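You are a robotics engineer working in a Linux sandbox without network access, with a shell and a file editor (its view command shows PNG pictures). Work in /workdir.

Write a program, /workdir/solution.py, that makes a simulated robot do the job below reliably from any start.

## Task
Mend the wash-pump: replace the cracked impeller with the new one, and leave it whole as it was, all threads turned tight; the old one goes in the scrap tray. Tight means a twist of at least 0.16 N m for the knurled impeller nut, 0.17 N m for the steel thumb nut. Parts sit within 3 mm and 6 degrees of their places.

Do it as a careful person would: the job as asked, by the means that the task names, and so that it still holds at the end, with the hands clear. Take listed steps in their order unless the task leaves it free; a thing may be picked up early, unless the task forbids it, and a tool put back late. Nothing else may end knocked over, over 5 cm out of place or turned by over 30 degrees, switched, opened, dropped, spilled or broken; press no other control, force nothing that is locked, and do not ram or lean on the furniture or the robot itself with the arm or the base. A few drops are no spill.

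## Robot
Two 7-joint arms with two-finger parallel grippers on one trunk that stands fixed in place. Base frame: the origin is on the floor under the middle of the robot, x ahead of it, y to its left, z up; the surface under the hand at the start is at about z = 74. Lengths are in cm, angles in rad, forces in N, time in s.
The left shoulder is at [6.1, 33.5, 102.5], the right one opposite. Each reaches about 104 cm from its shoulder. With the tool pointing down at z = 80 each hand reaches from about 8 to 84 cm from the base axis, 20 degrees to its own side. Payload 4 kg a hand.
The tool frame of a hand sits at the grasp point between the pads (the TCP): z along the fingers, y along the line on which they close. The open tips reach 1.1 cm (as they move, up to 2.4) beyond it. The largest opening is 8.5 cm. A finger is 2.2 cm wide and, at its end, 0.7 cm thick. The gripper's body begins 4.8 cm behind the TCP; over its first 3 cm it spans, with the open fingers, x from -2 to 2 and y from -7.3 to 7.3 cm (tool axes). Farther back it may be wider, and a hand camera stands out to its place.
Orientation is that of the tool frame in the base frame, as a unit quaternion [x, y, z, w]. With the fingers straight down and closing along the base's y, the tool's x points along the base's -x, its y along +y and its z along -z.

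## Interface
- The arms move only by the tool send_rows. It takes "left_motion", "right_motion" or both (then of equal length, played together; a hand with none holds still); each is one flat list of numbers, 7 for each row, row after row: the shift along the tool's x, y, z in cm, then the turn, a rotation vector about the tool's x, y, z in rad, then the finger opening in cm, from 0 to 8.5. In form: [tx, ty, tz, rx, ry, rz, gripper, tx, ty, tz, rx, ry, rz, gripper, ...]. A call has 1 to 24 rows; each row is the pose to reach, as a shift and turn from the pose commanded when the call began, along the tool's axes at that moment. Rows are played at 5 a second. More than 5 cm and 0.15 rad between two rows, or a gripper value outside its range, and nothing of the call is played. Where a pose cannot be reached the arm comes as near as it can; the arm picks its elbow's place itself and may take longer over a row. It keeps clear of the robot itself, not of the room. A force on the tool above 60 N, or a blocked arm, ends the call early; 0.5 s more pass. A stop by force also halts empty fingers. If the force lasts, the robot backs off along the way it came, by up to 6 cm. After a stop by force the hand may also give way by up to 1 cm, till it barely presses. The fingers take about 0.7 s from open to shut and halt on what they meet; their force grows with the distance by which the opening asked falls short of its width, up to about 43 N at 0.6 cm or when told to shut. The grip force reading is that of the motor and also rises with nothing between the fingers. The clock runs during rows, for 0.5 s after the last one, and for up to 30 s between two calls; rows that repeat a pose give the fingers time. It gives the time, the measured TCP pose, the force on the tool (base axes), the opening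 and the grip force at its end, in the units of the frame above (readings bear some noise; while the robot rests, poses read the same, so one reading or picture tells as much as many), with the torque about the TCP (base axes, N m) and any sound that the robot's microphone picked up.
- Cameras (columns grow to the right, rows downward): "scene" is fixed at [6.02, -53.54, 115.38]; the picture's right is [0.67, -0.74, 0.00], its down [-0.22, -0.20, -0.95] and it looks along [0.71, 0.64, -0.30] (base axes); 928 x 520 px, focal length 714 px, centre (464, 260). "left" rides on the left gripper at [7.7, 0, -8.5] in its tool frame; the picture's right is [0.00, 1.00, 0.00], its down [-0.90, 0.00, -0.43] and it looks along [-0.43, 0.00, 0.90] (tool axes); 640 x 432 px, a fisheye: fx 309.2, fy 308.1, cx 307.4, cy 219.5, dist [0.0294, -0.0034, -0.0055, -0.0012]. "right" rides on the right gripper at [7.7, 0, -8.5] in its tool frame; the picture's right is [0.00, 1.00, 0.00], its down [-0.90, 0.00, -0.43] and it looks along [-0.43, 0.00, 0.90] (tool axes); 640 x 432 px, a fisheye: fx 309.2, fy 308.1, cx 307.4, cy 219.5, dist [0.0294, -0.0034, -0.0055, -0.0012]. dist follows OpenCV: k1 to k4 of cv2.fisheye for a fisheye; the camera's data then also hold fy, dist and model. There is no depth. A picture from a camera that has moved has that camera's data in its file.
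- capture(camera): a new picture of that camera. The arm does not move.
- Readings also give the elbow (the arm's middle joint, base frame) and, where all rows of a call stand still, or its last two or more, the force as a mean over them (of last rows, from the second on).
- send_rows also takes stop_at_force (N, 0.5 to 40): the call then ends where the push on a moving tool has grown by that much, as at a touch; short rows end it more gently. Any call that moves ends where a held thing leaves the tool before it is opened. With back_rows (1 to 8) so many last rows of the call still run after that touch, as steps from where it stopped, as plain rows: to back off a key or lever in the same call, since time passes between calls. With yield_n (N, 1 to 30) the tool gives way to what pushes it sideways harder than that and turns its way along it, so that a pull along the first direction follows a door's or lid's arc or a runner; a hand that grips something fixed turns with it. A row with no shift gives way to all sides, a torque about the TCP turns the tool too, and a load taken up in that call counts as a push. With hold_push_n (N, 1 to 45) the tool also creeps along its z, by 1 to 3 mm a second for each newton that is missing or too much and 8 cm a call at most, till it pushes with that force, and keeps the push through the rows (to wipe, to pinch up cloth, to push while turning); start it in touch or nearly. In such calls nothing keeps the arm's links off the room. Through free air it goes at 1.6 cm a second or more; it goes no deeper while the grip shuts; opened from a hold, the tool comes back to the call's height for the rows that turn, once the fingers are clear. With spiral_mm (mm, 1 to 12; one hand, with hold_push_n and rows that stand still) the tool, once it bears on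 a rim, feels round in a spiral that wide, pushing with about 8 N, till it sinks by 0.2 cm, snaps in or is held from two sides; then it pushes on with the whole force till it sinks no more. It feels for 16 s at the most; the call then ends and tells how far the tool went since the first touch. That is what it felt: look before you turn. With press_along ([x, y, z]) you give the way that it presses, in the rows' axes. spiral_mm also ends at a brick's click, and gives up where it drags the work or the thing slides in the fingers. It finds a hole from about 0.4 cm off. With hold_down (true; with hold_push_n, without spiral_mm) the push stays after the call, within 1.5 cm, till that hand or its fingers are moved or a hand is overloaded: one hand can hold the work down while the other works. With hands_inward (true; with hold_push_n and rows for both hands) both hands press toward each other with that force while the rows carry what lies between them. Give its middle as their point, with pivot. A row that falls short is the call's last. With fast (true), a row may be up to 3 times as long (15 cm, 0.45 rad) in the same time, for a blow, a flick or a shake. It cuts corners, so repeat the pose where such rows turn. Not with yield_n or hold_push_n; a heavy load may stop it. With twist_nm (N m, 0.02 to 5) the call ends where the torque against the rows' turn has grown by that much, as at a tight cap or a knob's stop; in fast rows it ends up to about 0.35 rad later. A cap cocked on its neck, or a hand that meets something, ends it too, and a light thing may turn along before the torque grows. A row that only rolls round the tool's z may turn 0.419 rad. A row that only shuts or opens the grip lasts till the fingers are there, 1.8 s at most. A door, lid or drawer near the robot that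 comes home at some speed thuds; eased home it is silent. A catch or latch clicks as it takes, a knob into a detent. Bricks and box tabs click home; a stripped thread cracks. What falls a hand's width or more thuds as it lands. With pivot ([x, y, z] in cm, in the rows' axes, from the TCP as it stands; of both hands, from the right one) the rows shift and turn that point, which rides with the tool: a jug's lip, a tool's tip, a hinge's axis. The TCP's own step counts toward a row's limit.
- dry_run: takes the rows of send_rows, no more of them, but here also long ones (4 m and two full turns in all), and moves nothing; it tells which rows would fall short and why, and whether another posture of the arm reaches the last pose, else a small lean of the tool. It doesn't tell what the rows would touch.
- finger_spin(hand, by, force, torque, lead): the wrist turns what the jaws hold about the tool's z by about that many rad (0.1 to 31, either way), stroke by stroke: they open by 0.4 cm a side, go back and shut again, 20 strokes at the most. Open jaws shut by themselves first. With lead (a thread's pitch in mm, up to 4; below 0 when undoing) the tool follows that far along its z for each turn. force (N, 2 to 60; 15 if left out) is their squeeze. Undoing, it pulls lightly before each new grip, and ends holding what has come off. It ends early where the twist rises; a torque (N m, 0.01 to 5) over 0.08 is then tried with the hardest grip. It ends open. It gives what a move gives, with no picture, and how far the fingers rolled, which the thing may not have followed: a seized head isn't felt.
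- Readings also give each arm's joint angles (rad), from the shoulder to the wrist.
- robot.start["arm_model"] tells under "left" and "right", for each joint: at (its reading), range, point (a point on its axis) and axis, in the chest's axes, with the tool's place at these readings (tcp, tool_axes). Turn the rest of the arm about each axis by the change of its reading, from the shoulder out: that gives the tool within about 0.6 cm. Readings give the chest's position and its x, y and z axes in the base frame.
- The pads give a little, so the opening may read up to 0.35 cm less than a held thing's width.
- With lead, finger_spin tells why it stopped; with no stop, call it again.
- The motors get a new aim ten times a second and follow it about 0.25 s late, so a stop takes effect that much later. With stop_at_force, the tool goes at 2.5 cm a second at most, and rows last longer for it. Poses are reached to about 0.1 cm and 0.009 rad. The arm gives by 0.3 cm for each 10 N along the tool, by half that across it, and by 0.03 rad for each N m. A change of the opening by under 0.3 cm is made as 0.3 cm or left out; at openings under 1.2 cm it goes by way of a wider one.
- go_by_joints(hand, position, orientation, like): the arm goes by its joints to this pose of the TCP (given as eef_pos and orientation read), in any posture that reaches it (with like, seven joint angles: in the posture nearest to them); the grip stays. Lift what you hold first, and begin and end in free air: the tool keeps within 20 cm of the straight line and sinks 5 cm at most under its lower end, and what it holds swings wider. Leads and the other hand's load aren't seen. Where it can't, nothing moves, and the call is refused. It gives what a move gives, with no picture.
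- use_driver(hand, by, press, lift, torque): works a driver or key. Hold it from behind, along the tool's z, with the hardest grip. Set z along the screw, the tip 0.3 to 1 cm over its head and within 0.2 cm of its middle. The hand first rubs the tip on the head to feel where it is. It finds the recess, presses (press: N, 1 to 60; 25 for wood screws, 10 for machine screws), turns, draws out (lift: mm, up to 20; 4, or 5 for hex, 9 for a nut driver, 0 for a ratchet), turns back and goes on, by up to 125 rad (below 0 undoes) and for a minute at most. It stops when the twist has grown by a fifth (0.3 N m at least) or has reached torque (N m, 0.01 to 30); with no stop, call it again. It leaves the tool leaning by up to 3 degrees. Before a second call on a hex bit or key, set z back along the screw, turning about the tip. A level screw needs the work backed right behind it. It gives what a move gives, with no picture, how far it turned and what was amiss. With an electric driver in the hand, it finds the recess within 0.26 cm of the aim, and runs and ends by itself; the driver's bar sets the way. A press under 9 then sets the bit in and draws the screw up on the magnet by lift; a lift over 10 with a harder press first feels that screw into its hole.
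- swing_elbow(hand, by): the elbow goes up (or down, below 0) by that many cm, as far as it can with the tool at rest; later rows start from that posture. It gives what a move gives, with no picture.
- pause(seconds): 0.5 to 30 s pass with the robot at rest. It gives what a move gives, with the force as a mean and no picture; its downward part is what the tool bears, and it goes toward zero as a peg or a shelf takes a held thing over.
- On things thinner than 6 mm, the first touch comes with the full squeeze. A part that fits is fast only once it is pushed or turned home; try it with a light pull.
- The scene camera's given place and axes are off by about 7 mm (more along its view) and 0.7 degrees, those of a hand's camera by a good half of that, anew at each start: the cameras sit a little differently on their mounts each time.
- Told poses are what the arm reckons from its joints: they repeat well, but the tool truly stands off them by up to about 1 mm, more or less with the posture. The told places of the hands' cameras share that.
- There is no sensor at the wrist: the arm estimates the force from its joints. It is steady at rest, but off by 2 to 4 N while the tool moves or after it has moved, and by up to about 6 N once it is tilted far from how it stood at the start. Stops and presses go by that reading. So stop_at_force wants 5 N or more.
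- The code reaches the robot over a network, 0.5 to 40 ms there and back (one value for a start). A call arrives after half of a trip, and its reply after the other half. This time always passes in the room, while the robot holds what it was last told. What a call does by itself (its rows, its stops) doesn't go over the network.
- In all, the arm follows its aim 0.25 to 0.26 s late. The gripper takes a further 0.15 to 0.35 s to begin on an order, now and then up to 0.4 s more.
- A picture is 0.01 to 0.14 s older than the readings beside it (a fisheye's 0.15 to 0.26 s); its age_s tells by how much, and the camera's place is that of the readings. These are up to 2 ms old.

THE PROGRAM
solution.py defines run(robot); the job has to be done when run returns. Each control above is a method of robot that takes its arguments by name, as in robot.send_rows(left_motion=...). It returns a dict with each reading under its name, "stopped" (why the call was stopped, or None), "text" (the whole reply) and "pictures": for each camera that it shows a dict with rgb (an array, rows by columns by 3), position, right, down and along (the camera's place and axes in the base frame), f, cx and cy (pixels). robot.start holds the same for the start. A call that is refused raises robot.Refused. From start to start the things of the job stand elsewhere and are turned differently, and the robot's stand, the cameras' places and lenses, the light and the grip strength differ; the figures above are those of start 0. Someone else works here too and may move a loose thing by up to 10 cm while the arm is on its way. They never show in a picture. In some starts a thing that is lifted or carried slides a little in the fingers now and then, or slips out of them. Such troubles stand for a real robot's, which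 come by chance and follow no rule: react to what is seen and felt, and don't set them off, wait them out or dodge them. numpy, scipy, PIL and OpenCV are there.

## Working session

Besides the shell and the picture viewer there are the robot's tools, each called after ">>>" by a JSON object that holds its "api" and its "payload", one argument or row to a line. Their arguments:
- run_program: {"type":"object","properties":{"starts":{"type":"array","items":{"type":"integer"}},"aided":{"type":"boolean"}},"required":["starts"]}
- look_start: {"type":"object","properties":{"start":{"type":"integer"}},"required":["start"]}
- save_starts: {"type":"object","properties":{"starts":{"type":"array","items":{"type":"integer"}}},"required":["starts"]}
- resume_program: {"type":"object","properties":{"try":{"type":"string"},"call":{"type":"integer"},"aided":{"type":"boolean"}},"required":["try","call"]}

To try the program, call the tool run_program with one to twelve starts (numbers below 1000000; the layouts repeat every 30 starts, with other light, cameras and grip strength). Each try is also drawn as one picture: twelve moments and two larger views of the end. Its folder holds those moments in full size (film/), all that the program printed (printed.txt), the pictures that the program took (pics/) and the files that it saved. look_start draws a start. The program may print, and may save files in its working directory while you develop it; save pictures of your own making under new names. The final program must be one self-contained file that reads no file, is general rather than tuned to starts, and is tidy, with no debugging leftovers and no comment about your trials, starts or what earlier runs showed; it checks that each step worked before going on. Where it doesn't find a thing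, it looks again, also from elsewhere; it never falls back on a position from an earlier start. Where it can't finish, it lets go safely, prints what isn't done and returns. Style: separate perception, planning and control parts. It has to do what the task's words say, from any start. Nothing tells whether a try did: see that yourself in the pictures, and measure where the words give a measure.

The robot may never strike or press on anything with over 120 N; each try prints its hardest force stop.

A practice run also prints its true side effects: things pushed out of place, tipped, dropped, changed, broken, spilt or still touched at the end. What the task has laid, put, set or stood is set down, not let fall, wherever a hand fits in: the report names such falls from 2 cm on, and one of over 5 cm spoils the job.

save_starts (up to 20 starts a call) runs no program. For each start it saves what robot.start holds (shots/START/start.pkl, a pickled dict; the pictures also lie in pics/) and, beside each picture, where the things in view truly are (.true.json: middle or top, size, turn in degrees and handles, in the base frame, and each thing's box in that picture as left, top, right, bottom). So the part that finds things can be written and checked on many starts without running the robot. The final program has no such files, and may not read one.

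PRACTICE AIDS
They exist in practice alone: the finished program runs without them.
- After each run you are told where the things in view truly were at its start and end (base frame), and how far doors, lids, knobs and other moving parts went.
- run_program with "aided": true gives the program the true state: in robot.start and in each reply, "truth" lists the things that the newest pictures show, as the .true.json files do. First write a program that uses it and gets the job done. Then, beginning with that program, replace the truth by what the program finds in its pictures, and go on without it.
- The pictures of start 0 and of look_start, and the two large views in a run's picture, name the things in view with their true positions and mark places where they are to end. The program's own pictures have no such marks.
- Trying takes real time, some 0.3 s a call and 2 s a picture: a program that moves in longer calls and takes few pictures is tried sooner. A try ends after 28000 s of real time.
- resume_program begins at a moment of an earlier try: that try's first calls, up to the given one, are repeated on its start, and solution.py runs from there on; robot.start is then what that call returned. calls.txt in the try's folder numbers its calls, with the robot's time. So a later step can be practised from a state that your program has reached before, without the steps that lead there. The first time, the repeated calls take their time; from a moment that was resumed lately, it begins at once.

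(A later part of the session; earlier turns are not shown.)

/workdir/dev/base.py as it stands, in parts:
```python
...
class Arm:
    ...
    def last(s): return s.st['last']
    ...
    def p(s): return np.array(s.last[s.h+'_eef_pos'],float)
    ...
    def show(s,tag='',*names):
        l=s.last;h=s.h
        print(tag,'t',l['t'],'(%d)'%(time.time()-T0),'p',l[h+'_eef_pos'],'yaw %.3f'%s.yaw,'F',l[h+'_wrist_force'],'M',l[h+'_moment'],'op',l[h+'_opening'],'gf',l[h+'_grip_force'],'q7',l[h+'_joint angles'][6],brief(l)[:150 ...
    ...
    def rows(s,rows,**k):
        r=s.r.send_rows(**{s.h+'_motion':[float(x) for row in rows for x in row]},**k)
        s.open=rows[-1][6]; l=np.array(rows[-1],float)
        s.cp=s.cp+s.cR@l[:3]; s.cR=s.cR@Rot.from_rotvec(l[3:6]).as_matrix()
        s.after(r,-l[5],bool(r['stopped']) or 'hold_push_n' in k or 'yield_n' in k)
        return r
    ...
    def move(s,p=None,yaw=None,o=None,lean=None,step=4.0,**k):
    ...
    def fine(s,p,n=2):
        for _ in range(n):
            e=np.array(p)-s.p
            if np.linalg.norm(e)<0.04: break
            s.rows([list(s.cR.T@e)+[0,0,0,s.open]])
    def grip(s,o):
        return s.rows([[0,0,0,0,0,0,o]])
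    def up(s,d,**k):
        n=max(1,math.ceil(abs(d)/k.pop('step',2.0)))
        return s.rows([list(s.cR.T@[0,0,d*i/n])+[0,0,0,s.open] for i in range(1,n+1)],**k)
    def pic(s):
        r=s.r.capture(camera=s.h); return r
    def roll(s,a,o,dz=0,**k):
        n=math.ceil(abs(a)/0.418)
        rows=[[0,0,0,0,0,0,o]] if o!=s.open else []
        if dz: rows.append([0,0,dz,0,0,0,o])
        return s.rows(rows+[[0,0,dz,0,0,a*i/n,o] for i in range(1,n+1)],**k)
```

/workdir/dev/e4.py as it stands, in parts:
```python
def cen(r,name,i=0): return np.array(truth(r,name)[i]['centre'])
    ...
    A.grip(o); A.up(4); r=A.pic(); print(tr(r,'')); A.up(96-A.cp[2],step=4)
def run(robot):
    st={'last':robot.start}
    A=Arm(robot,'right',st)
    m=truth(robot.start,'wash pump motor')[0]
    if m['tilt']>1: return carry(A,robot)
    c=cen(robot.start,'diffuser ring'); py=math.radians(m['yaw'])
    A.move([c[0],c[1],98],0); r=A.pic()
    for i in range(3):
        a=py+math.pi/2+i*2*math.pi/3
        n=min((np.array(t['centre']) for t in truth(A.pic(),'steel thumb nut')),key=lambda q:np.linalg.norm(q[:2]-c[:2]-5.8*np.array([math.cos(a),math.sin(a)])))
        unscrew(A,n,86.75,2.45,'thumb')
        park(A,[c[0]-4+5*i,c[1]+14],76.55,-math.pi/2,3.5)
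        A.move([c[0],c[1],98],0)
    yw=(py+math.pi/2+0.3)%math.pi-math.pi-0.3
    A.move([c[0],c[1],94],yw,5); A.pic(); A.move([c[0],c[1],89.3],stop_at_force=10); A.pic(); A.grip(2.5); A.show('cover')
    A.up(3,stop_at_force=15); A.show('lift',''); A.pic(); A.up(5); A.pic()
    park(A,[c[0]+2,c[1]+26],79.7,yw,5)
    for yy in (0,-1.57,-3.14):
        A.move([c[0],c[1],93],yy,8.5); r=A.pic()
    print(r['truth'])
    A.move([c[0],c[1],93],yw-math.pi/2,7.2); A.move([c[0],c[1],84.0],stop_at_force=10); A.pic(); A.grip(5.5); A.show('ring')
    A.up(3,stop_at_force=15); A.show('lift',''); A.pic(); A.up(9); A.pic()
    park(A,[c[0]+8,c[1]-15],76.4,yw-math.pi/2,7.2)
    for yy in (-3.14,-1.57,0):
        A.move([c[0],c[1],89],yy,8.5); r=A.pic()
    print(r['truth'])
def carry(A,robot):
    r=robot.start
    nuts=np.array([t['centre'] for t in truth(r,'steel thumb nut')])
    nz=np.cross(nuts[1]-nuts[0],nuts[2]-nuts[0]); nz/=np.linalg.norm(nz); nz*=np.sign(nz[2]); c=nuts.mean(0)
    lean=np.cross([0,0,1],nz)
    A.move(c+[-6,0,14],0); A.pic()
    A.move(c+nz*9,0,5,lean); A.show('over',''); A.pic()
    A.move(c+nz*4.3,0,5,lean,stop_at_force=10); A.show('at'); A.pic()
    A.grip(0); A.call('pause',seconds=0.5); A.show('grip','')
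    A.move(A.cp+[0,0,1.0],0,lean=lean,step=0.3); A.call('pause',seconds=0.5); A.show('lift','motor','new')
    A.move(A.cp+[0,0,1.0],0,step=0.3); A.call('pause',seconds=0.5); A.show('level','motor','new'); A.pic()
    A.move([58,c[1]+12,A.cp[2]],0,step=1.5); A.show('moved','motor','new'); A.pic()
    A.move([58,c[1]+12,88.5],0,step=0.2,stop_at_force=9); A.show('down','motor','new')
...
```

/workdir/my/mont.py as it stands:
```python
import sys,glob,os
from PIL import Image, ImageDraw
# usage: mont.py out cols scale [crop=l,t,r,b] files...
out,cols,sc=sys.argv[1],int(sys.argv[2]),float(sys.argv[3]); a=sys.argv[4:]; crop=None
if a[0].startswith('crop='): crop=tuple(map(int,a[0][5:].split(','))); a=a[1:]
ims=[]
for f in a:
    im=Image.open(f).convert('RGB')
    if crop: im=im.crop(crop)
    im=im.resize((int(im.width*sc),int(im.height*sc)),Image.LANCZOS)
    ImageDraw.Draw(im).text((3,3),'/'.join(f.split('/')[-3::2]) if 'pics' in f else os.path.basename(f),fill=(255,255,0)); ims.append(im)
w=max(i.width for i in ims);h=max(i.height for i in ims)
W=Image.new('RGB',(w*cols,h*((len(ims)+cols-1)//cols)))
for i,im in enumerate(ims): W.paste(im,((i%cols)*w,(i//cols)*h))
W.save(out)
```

>>> {"api": "resume_program", "payload": {
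  "try": "007_start1",
  "call": 145,
  "aided": true
}}

```text
start 1: the program ran to its end; ended at 689 s after 183 calls; force stops 0; side effects: none; picture: runs/008_start1/film.png
truly, at the start (base frame, cm): wash pump motor middle [60.1, -15.5, 80.0], turned -83.0 degrees; new impeller middle [60.4, -30.4, 74.9], turned -86.0 degrees; diffuser ring middle [60.1, -15.5, 82.6], turned -83.0 degrees; pump cover middle [60.4, -15.5, 86.2], turned -83.0 degrees; steel thumb nut middle [65.9, -14.8, 84.9], turned -83.0 degrees; steel thumb nut middle [56.7, -10.8, 84.9], turned -83.0 degrees; steel thumb nut middle [57.8, -20.8, 84.9], turned -83.0 degrees; scrap top [80.1, 12.3, 74.4], turned -73.0 degrees
truly, at the end (base frame, cm): wash pump motor middle [60.1, -15.5, 80.0], turned -83.0 degrees; new impeller middle [60.1, -15.5, 82.8], turned -86.0 degrees; thrust collar middle [73.4, -11.8, 75.0], turned -86.0 degrees; diffuser ring middle [69.1, -30.5, 75.0], turned -83.0 degrees; pump cover middle [62.3, 7.2, 76.6], turned -83.0 degrees; knurled impeller nut middle [60.1, -15.5, 85.8], turned 41.0 degrees; steel thumb nut middle [56.1, -1.5, 74.7], turned 114.0 degrees; steel thumb nut middle [61.2, -1.6, 74.7], turned 113.0 degrees; steel thumb nut middle [66.2, -1.6, 74.7], turned 113.0 degrees; cracked impeller middle [62.2, -39.5, 74.9], turned -82.0 degrees; scrap top [80.1, 12.3, 74.4], turned -73.0 degrees; wash pump leaflet middle [89.8, -26.4, 87.3], turned -101.0 degrees; scrap tray middle [80.1, 12.3, 75.4], turned -73.0 degrees
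truly, parts that move: white mailer tuck flap turns from 90 (shut) to 0 (open) degrees: -0 at the start, -0 to -0 on the way, -0 at the end; white mailer left lid wing turns from 90 (shut) to 0 (open) degrees: 0 at the start, 0 to 0 on the way, 0 at the end; white mailer lid turns from 90 (shut) to 0 (open) degrees: -0 at the start, -0 to -0 on the way, -0 at the end; white mailer left back ear turns from 90 (shut) to 0 (open) degrees: 0 at the start, 0 to 0 on the way, 0 at the end
 (641) p [60.12, -15.46, 88.95] yaw 0.064 F [-0.3, 0.1, 0.7] M [-0.05, 0.09, 0.19] op 1.48 gf 0.1 q7 2.356  thrust collar[73.4, -11.8, 75.0]-86/90
on t 653.2 (648) p [60.12, -15.47, 86.04] yaw 0.064 F [-1.4, -0.6, 1.2] M [0.05, -0.07, 0.18] op 1.48 gf 0.0 q7 2.328 stopped in row 2 (right hand): the force on the tool changed by as much as was asked; the commanded pose now lies on the row's line, as far along as t 
let go t 654.5 (649) p [60.12, -15.47, 86.04] yaw 0.064 F [-1.1, -0.3, 0.2] M [0.05, -0.08, 0.18] op 3.28 gf 0.1 q7 2.328  new impeller[60.1, -15.5, 82.8]-86/0
knut t 665.9 (662) p [70.02, -6.66, 76.56] yaw -1.569 F [-0.2, 0.6, 1.4] M [-0.09, 0.08, 0.15] op 2.36 gf 25.1 q7 0.942  knut[70.1, -6.6, 74.7]134/0
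over t 672.0 (673) p [60.11, -15.52, 88.94] yaw 0.102 F [-1.7, -0.1, -1.1] M [-0.03, -0.3, 0.02] op 2.36 gf 25.2 q7 2.402  knut[60.0, -15.6, 87.0]-131/0
on t 674.7 (678) p [60.23, -15.46, 87.8] yaw 0.102 F [2.9, 0.9, 1.5] M [-0.03, 0.01, 0.04] op 2.32 gf 24.5 q7 2.391 stopped in row 11 (right hand): the force on the tool changed by as much as was asked; the commanded pose now lies on the row's line, as far along as  knut[60.1, -15.5, 85.9]-133/0
screw t 678.5 (689) p [60.05, -15.47, 87.74] yaw -2.690 F [0.8, -1.4, -0.6] M [0.11, 0.36, 0.1] op 2.32 gf 23.8 q7 0.251 stopped in row 8 (right hand): the torque grew by the amount asked; the commanded pose is now the measured one knut[60.1, -15.5, 85.8]65/0
tighten t 680.3 (692) p [60.04, -15.47, 87.74] yaw -2.765 F [-1.1, 0.0, 1.0] M [0.19, 0.16, 0.14] op 2.32 gf 24.5 q7 0.187  motor[60.1, -15.5, 80.0]-83/0 knut[60.1, -15.5, 85.8]61/0
tighten t 682.0 (696) p [60.04, -15.47, 87.74] yaw -2.848 F [0.7, -0.8, -1.6] M [0.31, 0.3, 0.07] op 2.32 gf 24.0 q7 0.115  motor[60.1, -15.5, 80.0]-83/0 knut[60.1, -15.5, 85.8]56/0
tighten t 683.8 (700) p [60.04, -15.46, 87.74] yaw -2.923 F [0.4, -0.5, -0.7] M [0.25, 0.2, 0.18] op 2.32 gf 23.4 q7 0.052  motor[60.1, -15.5, 80.0]-83/0 knut[60.1, -15.5, 85.8]51/0
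tighten t 685.5 (704) p [60.04, -15.44, 87.74] yaw -3.008 F [-0.1, -0.1, -0.4] M [0.08, 0.24, 0.17] op 2.32 gf 24.1 q7 -0.028  motor[60.1, -15.5, 80.0]-83/0 knut[60.1, -15.5, 85.8]46/0
tighten t 687.3 (709) p [60.05, -15.42, 87.74] yaw -3.080 F [0.6, 1.0, -0.5] M [-0.13, 0.29, 0.12] op 2.32 gf 23.9 q7 -0.096  motor[60.1, -15.5, 80.0]-83/0 knut[60.1, -15.5, 85.8]42/0
open t 689.2 (711) p [60.04, -15.43, 87.75] yaw -3.090 F [0.8, 0.4, -0.5] M [0.02, 0.34, 0.04] op 3.32 gf 0.0 q7 -0.101  knut[60.1, -15.5, 85.8]41/0
```

```bash
cd /workdir; grep -v '^motor' runs/008_start1/printed.txt | sed 's/stopped in row \([0-9]*\) (right hand): \(.\{12\}\).*\(as far along as\|measured one\)[ a-z]\{0,3\}/STOP\1 \2 /' | cut -c1-250 | head -50; p=runs/008_start1/pics; ls $p/*right.png | wc -l; python3 my/mont.py my/a.png 4 1.25 crop=120,110,500,400 $(ls $p/*right.png | tail -26 | head -24)
```

```text
free twist t 416.5 (295) p [60.1, -15.55, 89.47] yaw -4.719 F [-0.4, -1.4, -0.1] M [0.22, 0.1, 0.14] op 3.35 gf 0.0 q7 -2.035 STOP2 the torque g 
free twist t 417.9 (296) p [60.07, -15.54, 89.4] yaw -5.823 F [0.6, 0.0, -1.2] M [0.06, 0.15, 0.01] op 3.35 gf 0.1 q7 -2.67  
grip t 423.5 (303) p [60.13, -15.45, 87.05] yaw -5.298 F [1.8, -0.1, -0.6] M [0.02, -0.07, 0.22] op 2.32 gf 24.6 q7 -2.197  knut[60.1, -15.5, 85.1]-83/0
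loosen t 424.3 (305) p [60.11, -15.48, 87.05] yaw -5.204 F [0.5, 0.1, 0.4] M [-0.04, 0.21, 0.07] op 2.32 gf 24.2 q7 -2.115  motor[60.1, -15.5, 80.0]-83/0 knut[60.1, -15.5, 85.1]-80/0 cracked impeller[60.1, -15.5, 82.8]-83/0
loosen t 425.0 (307) p [60.11, -15.48, 87.05] yaw -5.099 F [0.9, -0.7, -0.2] M [0.07, 0.15, 0.07] op 2.32 gf 24.1 q7 -2.026  motor[60.1, -15.5, 80.0]-83/0 knut[60.1, -15.5, 85.1]-74/0 cracked impeller[60.1, -15.5, 82.8]-83/0
loosen t 425.7 (310) p [60.12, -15.48, 87.05] yaw -4.999 F [1.3, 0.4, -0.8] M [0.0, 0.07, 0.1] op 2.32 gf 24.3 q7 -1.939  motor[60.1, -15.5, 80.0]-83/0 knut[60.1, -15.5, 85.1]-68/0 cracked impeller[60.1, -15.5, 82.8]-83/0
loosen t 426.5 (312) p [60.12, -15.48, 87.05] yaw -4.897 F [1.0, 0.1, 0.7] M [-0.12, -0.03, 0.26] op 2.28 gf 24.3 q7 -1.852  motor[60.1, -15.5, 80.0]-83/0 knut[60.1, -15.5, 85.1]-63/0 cracked impeller[60.1, -15.5, 82.8]-83/0
spin t 434.3 (337) p [60.07, -15.47, 87.19] yaw 0.104 F [-0.1, -0.1, 1.6] M [0.09, 0.2, 0.18] op 2.28 gf 24.0 q7 2.262  motor[60.1, -15.5, 80.0]-83/0 knut[60.1, -15.5, 85.2]-137/0 cracked impeller[60.1, -15.5, 82.8]-83/0
spin t 445.8 (356) p [60.05, -15.45, 87.23] yaw 0.104 F [-0.8, 1.6, 1.0] M [0.12, 0.2, 0.05] op 2.4 gf 24.3 q7 2.351  knut[60.1, -15.5, 85.4]173/0 cracked impeller[60.1, -15.5, 82.8]-83/0
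spin t 457.1 (374) p [60.04, -15.47, 87.31] yaw 0.102 F [-1.1, 0.6, 1.7] M [0.09, 0.13, -0.09] op 2.36 gf 24.3 q7 2.3  knut[60.1, -15.5, 85.5]121/0 cracked impeller[60.1, -15.5, 82.8]-83/0
spin t 468.4 (391) p [60.06, -15.47, 87.42] yaw 0.100 F [-1.1, 0.8, 2.0] M [-0.03, 0.06, 0.05] op 2.32 gf 24.4 q7 2.299  knut[60.1, -15.5, 85.6]72/0 cracked impeller[60.1, -15.5, 82.8]-83/0
spin t 480.1 (410) p [60.06, -15.45, 87.51] yaw 0.102 F [-0.4, 0.4, 1.3] M [0.13, 0.22, 0.05] op 2.4 gf 25.0 q7 2.304  knut[60.1, -15.5, 85.7]21/0 cracked impeller[60.1, -15.5, 82.8]-83/0
pull t 480.8 (411) p [60.06, -15.45, 87.51] yaw 0.102 F [2.0, 1.1, -6.8] M [0.05, 0.24, 0.05] op 2.4 gf 24.9 q7 2.306  knut[60.1, -15.5, 85.7]21/0
spin t 494.5 (433) p [60.08, -15.48, 87.62] yaw 0.106 F [-0.7, 2.5, 1.7] M [-0.22, 0.28, 0.09] op 2.28 gf 20.6 q7 2.311  knut[60.1, -15.5, 85.8]-30/0 cracked impeller[60.1, -15.5, 82.8]-83/0
pull t 495.2 (435) p [60.08, -15.48, 87.62] yaw 0.102 F [1.5, 2.9, -6.2] M [-0.18, 0.28, 0.06] op 2.28 gf 21.2 q7 2.307  knut[60.1, -15.5, 85.8]-30/0
spin t 509.4 (457) p [60.07, -15.5, 87.72] yaw 0.106 F [-1.6, 2.1, 2.9] M [0.01, 0.13, 0.1] op 2.4 gf 25.3 q7 2.311  knut[60.2, -15.5, 85.9]-80/0 cracked impeller[60.1, -15.5, 82.8]-83/0
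pull t 510.1 (459) p [60.05, -15.51, 87.9] yaw 0.104 F [0.3, 0.9, -0.2] M [0.06, 0.36, 0.09] op 2.4 gf 25.1 q7 2.309  knut[60.2, -15.5, 86.1]-80/0
spin t 522.0 (477) p [60.1, -15.52, 87.74] yaw 0.102 F [-1.6, 1.2, -1.3] M [-0.06, -0.05, 0.08] op 2.36 gf 24.8 q7 2.307  knut[60.2, -15.5, 86.0]-130/0 cracked impeller[60.2, -15.5, 82.8]-83/0
pull t 522.9 (479) p [60.09, -15.52, 88.12] yaw 0.100 F [-1.5, -0.5, -1.6] M [0.01, -0.28, 0.05] op 2.36 gf 25.3 q7 2.309  knut[60.2, -15.6, 86.3]-130/0
off t 524.3 (481) p [60.11, -15.54, 90.16] yaw 0.100 F [-0.6, -0.1, -1.2] M [0.05, -0.06, -0.11] op 2.36 gf 25.0 q7 2.327  knut[60.2, -15.6, 88.4]-130/0
down t 532.1 (494) p [70.11, -6.46, 76.41] yaw -1.565 F [0.1, 0.2, 1.6] M [-0.07, 0.14, 0.07] op 2.36 gf 25.1 q7 0.909 STOP8 the force on 
collar t 547.0 (508) p [60.15, -15.49, 86.18] yaw -0.008 F [0.6, -0.5, -0.2] M [0.04, 0.02, 0.08] op 2.16 gf 26.8 q7 2.213  thrust collar[60.2, -15.5, 84.1]-83/0
off t 548.8 (512) p [60.14, -15.53, 89.17] yaw -0.008 F [-0.5, 0.1, -0.6] M [-0.09, 0.06, 0.04] op 2.16 gf 26.9 q7 2.238  thrust collar[60.1, -15.6, 87.1]-83/0
down t 556.8 (526) p [73.01, -11.46, 76.45] yaw -1.574 F [-0.9, 0.5, 1.0] M [-0.07, -0.06, 0.08] op 2.16 gf 27.0 q7 1.025 STOP8 the force on 
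vanes t 571.6 (545) p [60.17, -15.52, 85.33] yaw -0.006 F [-0.3, 0.6, -0.3] M [-0.15, 0.07, 0.07] op 2.4 gf 0.3 q7 2.229 STOP9 the force on cracked impeller[60.2, -15.5, 82.8]-83/0
hub t 573.4 (547) p [60.19, -15.49, 85.58] yaw -0.006 F [-0.6, -0.1, 0.4] M [0.02, 0.04, 0.0] op 1.76 gf 37.6 q7 2.229  cracked impeller[60.2, -15.6, 82.8]-83/0
off t 575.8 (552) p [60.19, -15.53, 90.02] yaw -0.004 F [0.6, 0.6, -0.3] M [-0.02, 0.17, 0.19] op 1.76 gf 37.5 q7 2.269  cracked impeller[60.2, -15.6, 87.3]-83/0
down t 582.3 (562) p [62.27, -39.49, 77.66] yaw 0.006 F [-0.3, 0.1, 0.1] M [0.07, 0.01, 0.15] op 1.76 gf 37.2 q7 2.599 STOP8 the force on 
vanes t 611.6 (593) p [60.37, -30.43, 77.46] yaw -0.002 F [-0.6, 1.6, 0.1] M [-0.22, 0.07, 0.1] op 2.36 gf 0.1 q7 2.386 STOP20 the force on ew impeller[60.4, -30.4, 74.9]-86/0
hub t 613.6 (596) p [60.37, -30.44, 77.66] yaw -0.002 F [0.1, 0.2, -1.2] M [-0.04, 0.13, 0.01] op 1.8 gf 40.2 q7 2.386  new impeller[60.4, -30.5, 74.9]-86/0
over t 618.7 (605) p [60.06, -15.45, 90.15] yaw -0.002 F [0.7, 0.6, -1.4] M [-0.01, 0.21, 0.13] op 1.8 gf 40.5 q7 2.276  new impeller[60.1, -15.5, 87.4]-86/0
on t 626.8 (616) p [60.08, -15.48, 85.57] yaw -0.002 F [-0.9, 0.3, 1.2] M [0.05, -0.16, 0.15] op 1.8 gf 41.0 q7 2.244 STOP14 the force on ew impeller[60.1, -15.5, 82.8]-86/0
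let go t 627.9 (619) p [60.08, -15.48, 85.57] yaw -0.002 F [-0.9, 0.1, 0.9] M [0.04, -0.15, 0.15] op 2.36 gf 0.0 q7 2.244  new impeller[60.1, -15.5, 82.8]-86/0
 t 629.1 (622) p [60.07, -15.5, 91.6] yaw -0.002 F [-0.1, -0.4, 0.5] M [0.02, 0.13, 0.07] op 2.36 gf 0.1 q7 2.297  new impeller[60.1, -15.5, 82.8]-86/0
collar t 640.2 (633) p [73.05, -11.42, 76.46] yaw -1.504 F [-0.1, -0.4, -0.7] M [0.06, 0.14, 0.17] op 1.48 gf 0.0 q7 1.122  thrust collar[73.5, -11.8, 75.0]-86/90
over t 647.3 (641) p [60.12, -15.46, 88.95] yaw 0.064 F [-0.3, 0.1, 0.7] M [-0.05, 0.09, 0.19] op 1.48 gf 0.1 q7 2.356  thrust collar[73.4, -11.8, 75.0]-86/90
on t 653.2 (648) p [60.12, -15.47, 86.04] yaw 0.064 F [-1.4, -0.6, 1.2] M [0.05, -0.07, 0.18] op 1.48 gf 0.0 q7 2.328 STOP2 the force on 
let go t 654.5 (649) p [60.12, -15.47, 86.04] yaw 0.064 F [-1.1, -0.3, 0.2] M [0.05, -0.08, 0.18] op 3.28 gf 0.1 q7 2.328  new impeller[60.1, -15.5, 82.8]-86/0
knut t 665.9 (662) p [70.02, -6.66, 76.56] yaw -1.569 F [-0.2, 0.6, 1.4] M [-0.09, 0.08, 0.15] op 2.36 gf 25.1 q7 0.942  knut[70.1, -6.6, 74.7]134/0
over t 672.0 (673) p [60.11, -15.52, 88.94] yaw 0.102 F [-1.7, -0.1, -1.1] M [-0.03, -0.3, 0.02] op 2.36 gf 25.2 q7 2.402  knut[60.0, -15.6, 87.0]-131/0
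on t 674.7 (678) p [60.23, -15.46, 87.8] yaw 0.102 F [2.9, 0.9, 1.5] M [-0.03, 0.01, 0.04] op 2.32 gf 24.5 q7 2.391 STOP11 the force on nut[60.1, -15.5, 85.9]-133/0
screw t 678.5 (689) p [60.05, -15.47, 87.74] yaw -2.690 F [0.8, -1.4, -0.6] M [0.11, 0.36, 0.1] op 2.32 gf 23.8 q7 0.251 STOP8 the torque g ut[60.1, -15.5, 85.8]65/0
tighten t 680.3 (692) p [60.04, -15.47, 87.74] yaw -2.765 F [-1.1, 0.0, 1.0] M [0.19, 0.16, 0.14] op 2.32 gf 24.5 q7 0.187  motor[60.1, -15.5, 80.0]-83/0 knut[60.1, -15.5, 85.8]61/0
tighten t 682.0 (696) p [60.04, -15.47, 87.74] yaw -2.848 F [0.7, -0.8, -1.6] M [0.31, 0.3, 0.07] op 2.32 gf 24.0 q7 0.115  motor[60.1, -15.5, 80.0]-83/0 knut[60.1, -15.5, 85.8]56/0
tighten t 683.8 (700) p [60.04, -15.46, 87.74] yaw -2.923 F [0.4, -0.5, -0.7] M [0.25, 0.2, 0.18] op 2.32 gf 23.4 q7 0.052  motor[60.1, -15.5, 80.0]-83/0 knut[60.1, -15.5, 85.8]51/0
tighten t 685.5 (704) p [60.04, -15.44, 87.74] yaw -3.008 F [-0.1, -0.1, -0.4] M [0.08, 0.24, 0.17] op 2.32 gf 24.1 q7 -0.028  motor[60.1, -15.5, 80.0]-83/0 knut[60.1, -15.5, 85.8]46/0
tighten t 687.3 (709) p [60.05, -15.42, 87.74] yaw -3.080 F [0.6, 1.0, -0.5] M [-0.13, 0.29, 0.12] op 2.32 gf 23.9 q7 -0.096  motor[60.1, -15.5, 80.0]-83/0 knut[60.1, -15.5, 85.8]42/0
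open t 689.2 (711) p [60.04, -15.43, 87.75] yaw -3.090 F [0.8, 0.4, -0.5] M [0.02, 0.34, 0.04] op 3.32 gf 0.0 q7 -0.101  knut[60.1, -15.5, 85.8]41/0
26
```

View /workdir/my/a.png

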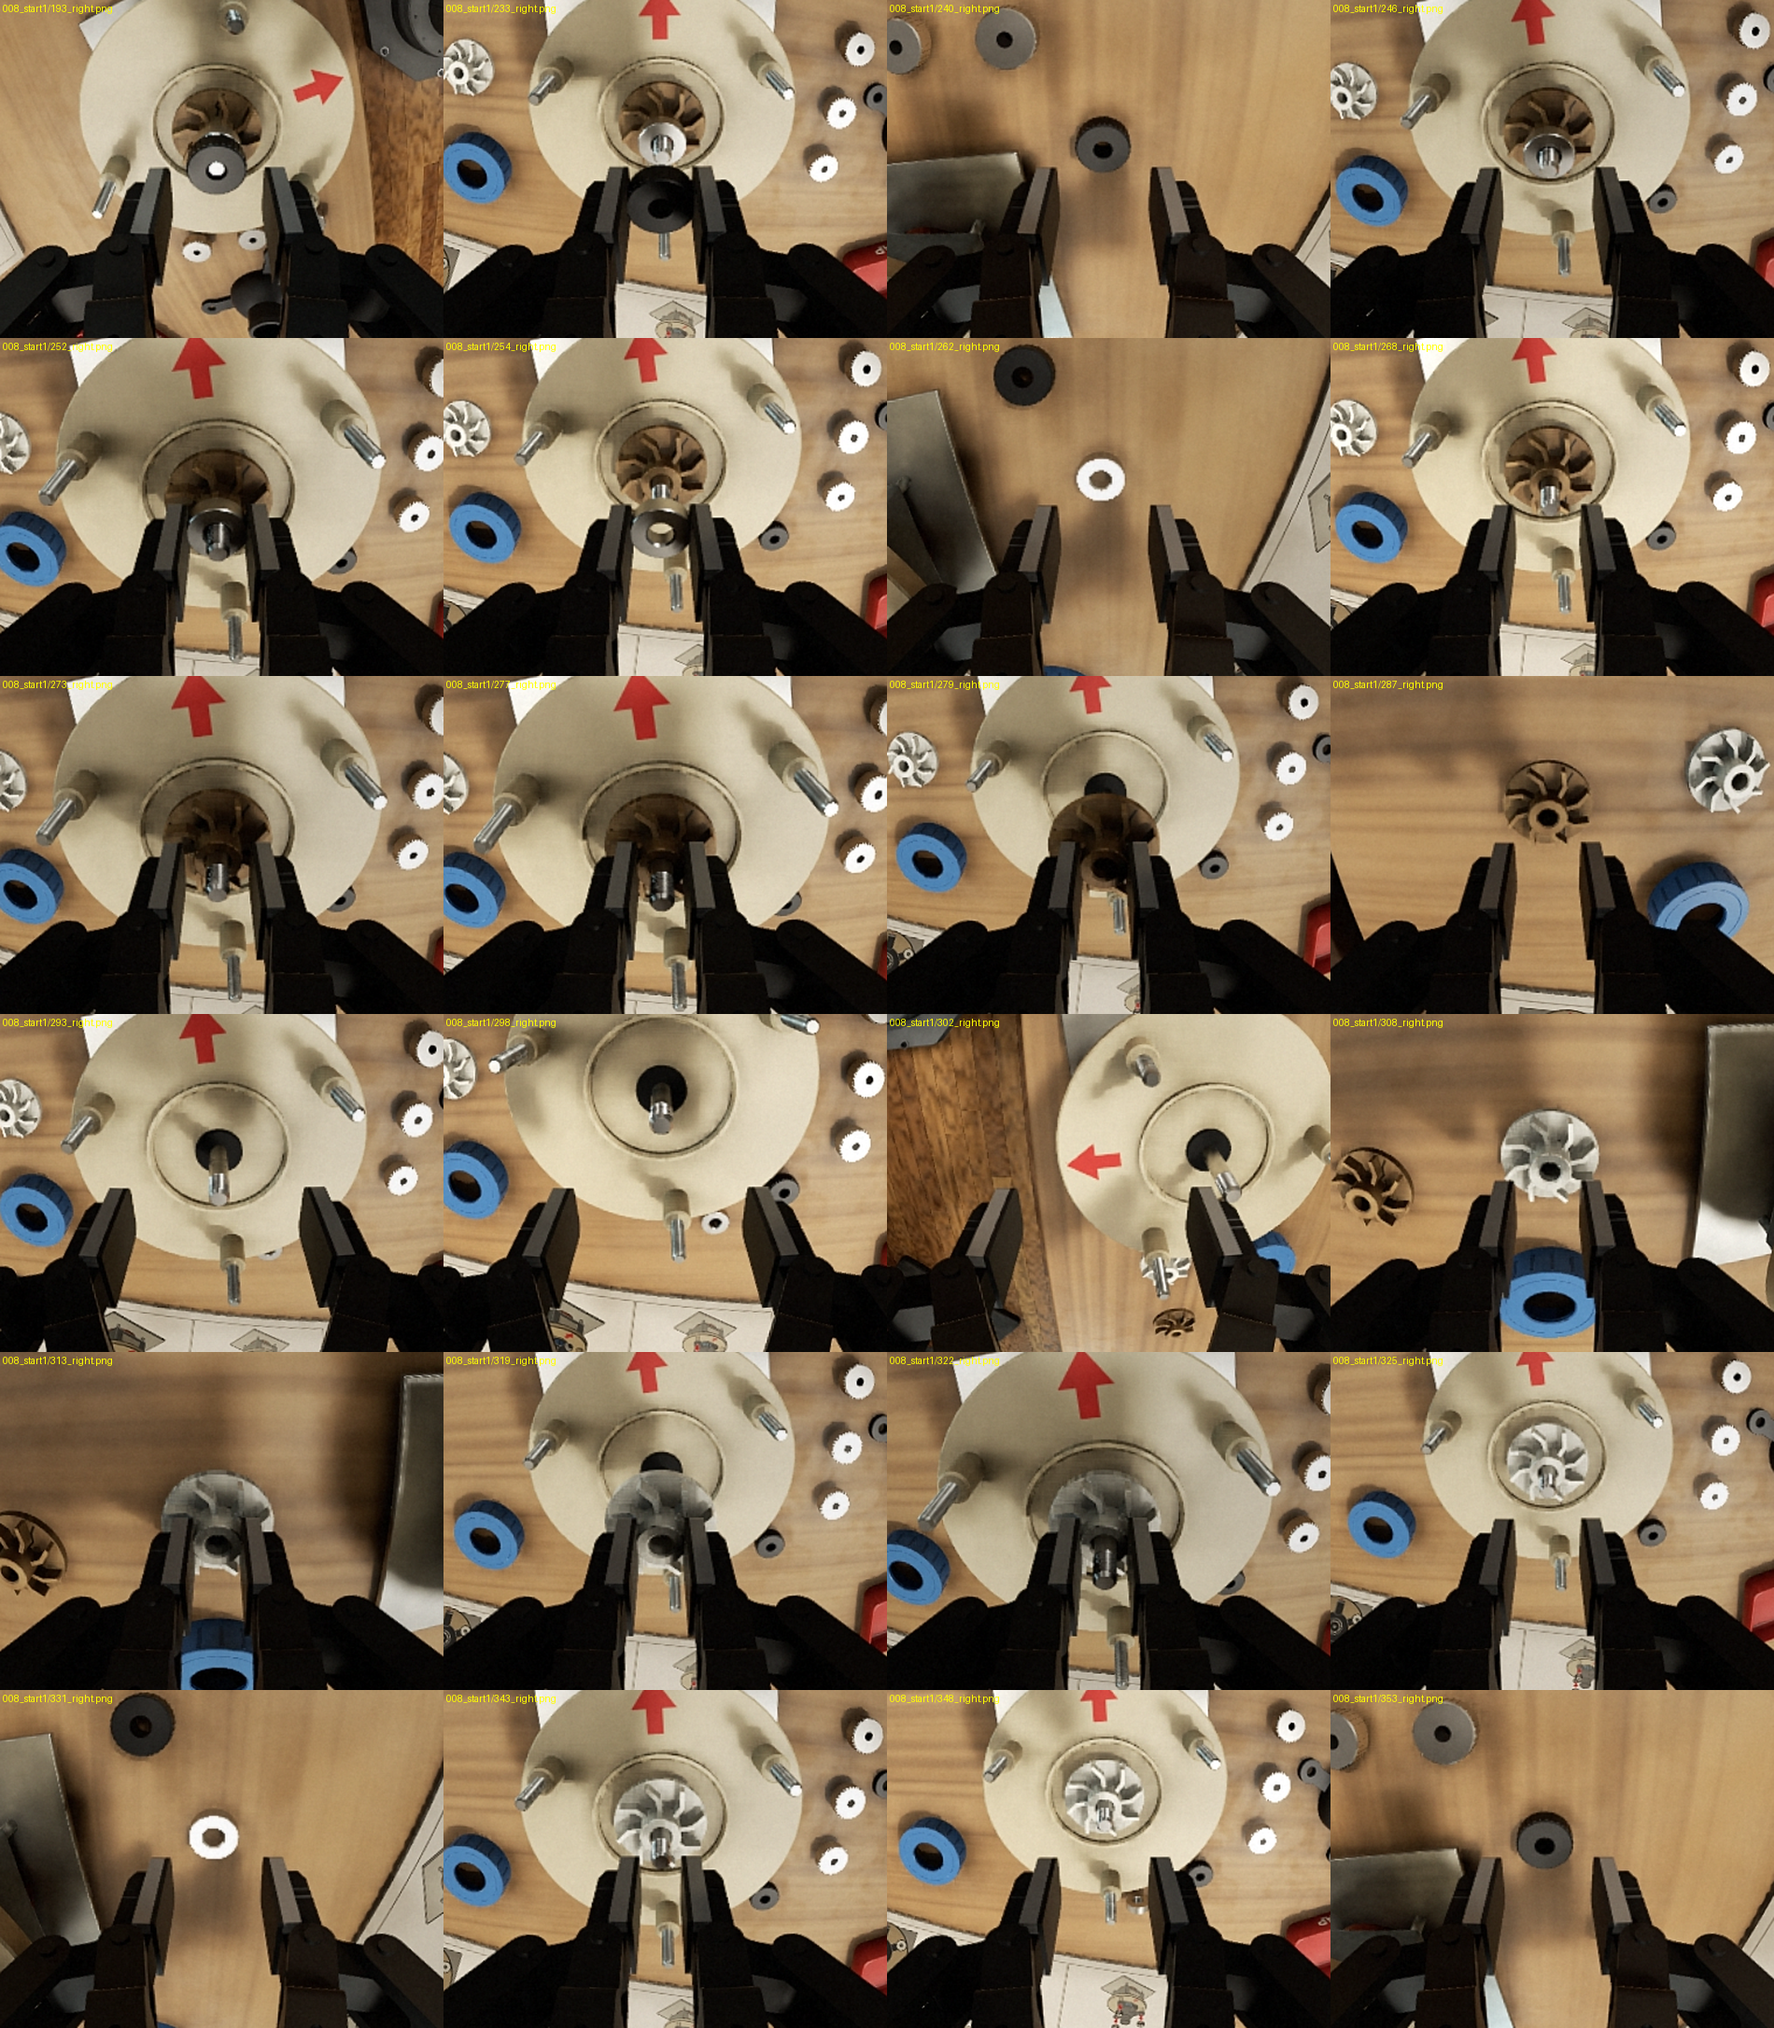

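```bash
cd /workdir; awk '$2>626 && $2<642' runs/008_start1/calls.txt; p=runs/008_start1/pics; python3 my/mont.py my/a.png 3 5 crop=245,170,375,290 $p/308_right.png $p/293_right.png $p/298_right.png $p/287_right.png $p/325_right.png $p/268_right.png
```

```text
272 626.8 s send_rows
273 626.8 s capture
274 627.9 s send_rows
275 629.1 s send_rows
276 629.1 s capture
277 630.0 s send_rows
278 633.0 s send_rows
279 634.7 s send_rows
280 635.4 s send_rows
281 636.2 s send_rows
282 636.2 s capture
283 636.9 s send_rows
284 637.7 s send_rows
285 638.4 s send_rows
286 639.1 s send_rows
287 640.2 s send_rows
288 641.8 s send_rows
```

View /workdir/my/a.png

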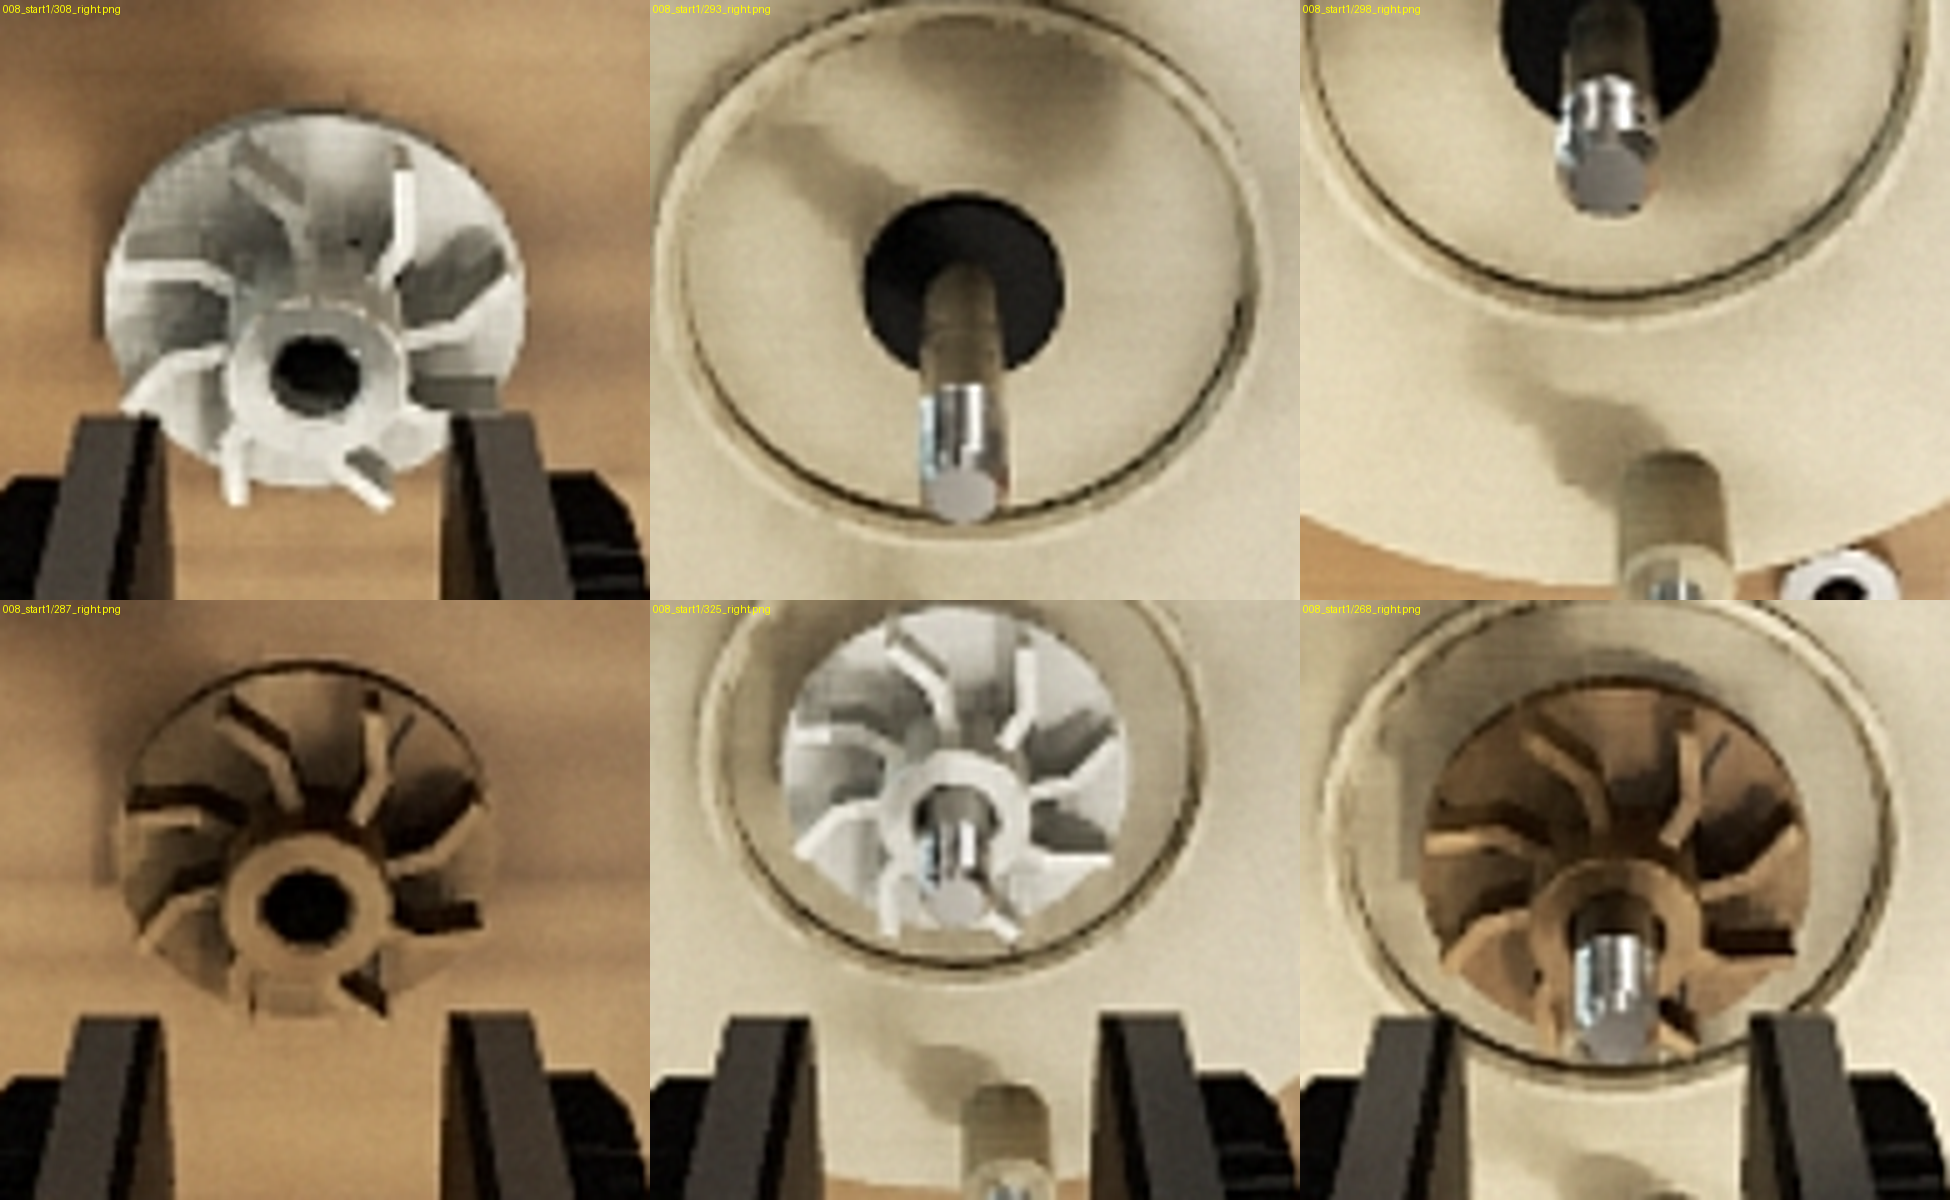

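```bash
cd /workdir; python3 - <<'EOF'
s=open('dev/e4.py').read()
s=s[:s.index('def run')]+'''
def run(robot):
    st={'last':robot.start}
    A=Arm(robot,'right',st)
    c=np.array([60.12,-15.5,82.6]); py=math.radians(-83)
    def at(xy,z,yaw=None,o=None):
        A.move([xy[0],xy[1],max(A.cp[2],z)],yaw,o); A.move([xy[0],xy[1],z]); A.fine([xy[0],xy[1],z])
    def touch(xy,z,tag,*n,f=6):
        A.move([A.cp[0],A.cp[1],z],stop_at_force=f,step=0.15); A.show(tag,*n)
    def tol(c,z0,z1,name,offs):
        for dx,dy in offs:
            at([c[0]+dx,c[1]+dy],z0); A.show('try %s %s'%(dx,dy),name)
            touch(c,z1,'   ->',name,f=7)
            A.move([A.cp[0],A.cp[1],z0])
    pk=[c[0]+10,c[1]+9]; pc=[c[0]+13,c[1]+4]
    A.move([68,-11.5,91],-math.pi/2,3.3); A.move([71,-11.5,84]); at(pc,80); r=A.pic(); at(cen(r,'thrust collar'),76.45); A.grip(1.5); A.show('collar','collar'); zg=A.p[2]-74
    A.move([pc[0],pc[1],84]); A.move([70,-11.5,90]); at(c,86.3+zg,0); A.pic(); A.show('over','collar')
    tol(c,86.2+zg,85.2+zg,'collar',[(0.15,0),(0,0.25)])
    at(c,86.2+zg)
    touch(c,83.3+zg,'on','collar'); A.grip(3.3); A.show('let go','collar','new'); A.up(5); A.pic()
    at(pk,80,-math.pi/2,3.3); r=A.pic(); at(cen(r,'knurled impeller nut'),76.55); A.grip(1.75); A.show('knut','knurl'); zg=A.p[2]-74
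    A.move([pk[0],pk[1],90]); at(c,86.4+zg,0.1); A.pic(); A.show('over','knurl')
    tol(c,86.2+zg,84.8+zg,'knurl',[(0.15,0),(0,0.25)])
    at(c+[0.25,0,0],86.1+zg)
    A.rows([[0,0,0,0,0,0,1.75]]*3,hold_push_n=8,spiral_mm=4); A.show('spiral','knurl'); print(A.last['text'][-400:])
    A.fine([c[0],c[1],A.p[2]])
    for k in range(6):
        r=A.roll(5.4,1.75); A.show('screw','knurl')
        A.roll(-5.4,3.3,0.107)
    for k in range(12):
        A.roll(0.4,1.75); A.show('creep','knurl','motor')
    A.grip(3.3); A.show('open','knurl'); A.roll(-4.8,3.3)
    for k in range(12):
        A.roll(0.4,1.75); A.show('creep','knurl','motor')
    A.grip(3.3); A.show('open','knurl'); A.roll(-4.8,3.3)
    for o in (2.2,2.0,1.75,1.4,0):
        A.roll(0.3,o);A.show('slip %s'%o,'knurl','motor'); A.roll(0.2,o); A.show('slip %s'%o,'knurl','motor'); A.grip(3.3); A.show('open','knurl')
'''
open('dev/e7.py','w').write(s)
EOF
cat dev/base.py dev/e7.py > solution.py
```

```text
(no output)
```

>>> {"api": "resume_program", "payload": {
  "try": "008_start1",
  "call": 275,
  "aided": true
}}

```text
start 1: the program ran to its end; ended at 845 s after 129 calls; force stops 0; side effects: none; picture: runs/009_start1/film.png
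truly, at the start (base frame, cm): wash pump motor middle [60.1, -15.5, 80.0], turned -83.0 degrees; new impeller middle [60.4, -30.4, 74.9], turned -86.0 degrees; diffuser ring middle [60.1, -15.5, 82.6], turned -83.0 degrees; pump cover middle [60.4, -15.5, 86.2], turned -83.0 degrees; steel thumb nut middle [65.9, -14.8, 84.9], turned -83.0 degrees; steel thumb nut middle [56.7, -10.8, 84.9], turned -83.0 degrees; steel thumb nut middle [57.8, -20.8, 84.9], turned -83.0 degrees; scrap top [80.1, 12.3, 74.4], turned -73.0 degrees
truly, at the end (base frame, cm): wash pump motor middle [59.9, -15.7, 80.0], turned -83.0 degrees; new impeller middle [59.9, -15.7, 82.8], turned -88.0 degrees; thrust collar middle [59.9, -15.7, 84.1], turned 138.0 degrees; diffuser ring middle [69.1, -30.5, 75.0], turned -83.0 degrees; pump cover middle [62.3, 7.2, 76.6], turned -83.0 degrees; knurled impeller nut middle [59.9, -15.7, 85.1], turned -177.0 degrees; steel thumb nut middle [56.1, -1.5, 74.7], turned 114.0 degrees; steel thumb nut middle [61.2, -1.6, 74.7], turned 113.0 degrees; steel thumb nut middle [66.2, -1.6, 74.7], turned 113.0 degrees; cracked impeller middle [62.2, -39.5, 74.9], turned -82.0 degrees; scrap top [80.1, 12.3, 74.4], turned -73.0 degrees; wash pump leaflet middle [89.8, -26.4, 87.3], turned -101.0 degrees; scrap tray middle [80.1, 12.3, 75.4], turned -73.0 degrees
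truly, parts that move: white mailer left lid wing turns from 90 (shut) to 0 (open) degrees: 0 at the start, 0 to 0 on the way, 0 at the end; white mailer tuck flap turns from 90 (shut) to 0 (open) degrees: -0 at the start, -0 to -0 on the way, -0 at the end
p [59.59, -15.74, 86.54] yaw -0.394 F [-1.7, 0.8, 0.3] M [-0.04, -0.02, 0.05] op 3.2 gf 0.1 q7 1.943 stopped in row 1 (right hand): the held thing left the tool; the commanded pose is now the measured one motor[59.9, -15.7, 80.0]-83/0 knut[59.9, -15.7, 85.1]-160/0
open t 828.2 (660) p [59.57, -15.76, 86.56] yaw -0.394 F [-1.2, 0.6, -0.2] M [-0.06, -0.07, 0.04] op 3.28 gf 0.0 q7 1.943  knut[59.9, -15.7, 85.1]-160/0
slip 2.0 t 830.1 (663) p [59.59, -15.44, 86.54] yaw -0.688 F [1.4, 3.9, 0.4] M [0.03, 0.06, 0.0] op 2.36 gf 16.6 q7 1.765  motor[59.9, -15.7, 80.0]-83/0 knut[59.9, -15.7, 85.1]-160/0
slip 2.0 t 831.5 (668) p [59.61, -15.37, 86.55] yaw -0.889 F [1.7, 4.4, -0.9] M [0.17, -0.17, -0.04] op 2.28 gf 19.5 q7 1.59  motor[59.9, -15.7, 80.0]-83/0 knut[59.9, -15.7, 85.1]-160/0
open t 833.1 (673) p [59.61, -15.36, 86.55] yaw -0.889 F [-0.8, -0.8, -1.0] M [0.09, -0.11, -0.09] op 3.28 gf 0.0 q7 1.588  knut[59.9, -15.7, 85.1]-160/0
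slip 1.75 t 834.6 (676) p [59.71, -15.31, 86.54] yaw -1.184 F [3.5, 6.0, -0.1] M [0.1, 0.13, 0.27] op 2.28 gf 21.1 q7 1.431  motor[59.9, -15.7, 80.0]-83/0 knut[59.9, -15.7, 85.1]-175/0
slip 1.75 t 835.3 (679) p [59.81, -15.45, 86.54] yaw -1.381 F [4.3, 2.6, -1.3] M [0.12, 0.0, 0.25] op 2.36 gf 23.6 q7 1.262  motor[59.9, -15.7, 80.0]-83/0 knut[59.9, -15.7, 85.1]-176/0
open t 836.9 (681) p [59.81, -15.45, 86.55] yaw -1.381 F [-0.1, -0.5, -1.4] M [0.09, 0.11, -0.03] op 3.35 gf 0.1 q7 1.262  knut[59.9, -15.7, 85.1]-176/0
slip 1.4 t 839.0 (685) p [59.86, -15.6, 86.55] yaw -1.694 F [4.9, 2.7, -0.8] M [-0.01, 0.09, 0.11] op 2.32 gf 41.8 q7 1.086  motor[59.9, -15.7, 80.0]-83/0 knut[59.9, -15.7, 85.1]-176/0
slip 1.4 t 839.7 (688) p [59.83, -15.73, 86.55] yaw -1.880 F [2.9, 1.2, 0.8] M [-0.05, 0.17, 0.2] op 2.28 gf 40.5 q7 0.93  motor[59.9, -15.7, 80.0]-83/0 knut[59.9, -15.7, 85.1]-177/0
open t 841.2 (692) p [59.83, -15.73, 86.55] yaw -1.882 F [0.3, 0.5, -0.6] M [-0.1, 0.29, 0.03] op 3.28 gf 0.0 q7 0.927  knut[59.9, -15.7, 85.1]-177/0
slip 0 t 842.8 (695) p [59.72, -15.83, 86.56] yaw -2.181 F [3.2, -0.5, 0.0] M [0.06, 0.16, 0.44] op 2.36 gf 42.8 q7 0.77  motor[59.9, -15.7, 80.0]-83/0 knut[59.9, -15.7, 85.1]-177/0
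slip 0 t 843.5 (697) p [59.65, -15.83, 86.56] yaw -2.394 F [1.3, -1.8, -0.8] M [-0.15, 0.23, 0.09] op 2.32 gf 42.5 q7 0.583  motor[59.9, -15.7, 80.0]-83/0 knut[59.9, -15.7, 85.1]-177/0
open t 844.7 (700) p [59.6, -15.71, 86.56] yaw -2.394 F [-0.7, -0.7, 0.1] M [0.05, 0.06, -0.01] op 3.28 gf 0.2 q7 0.579  knut[59.9, -15.7, 85.1]-177/0
```

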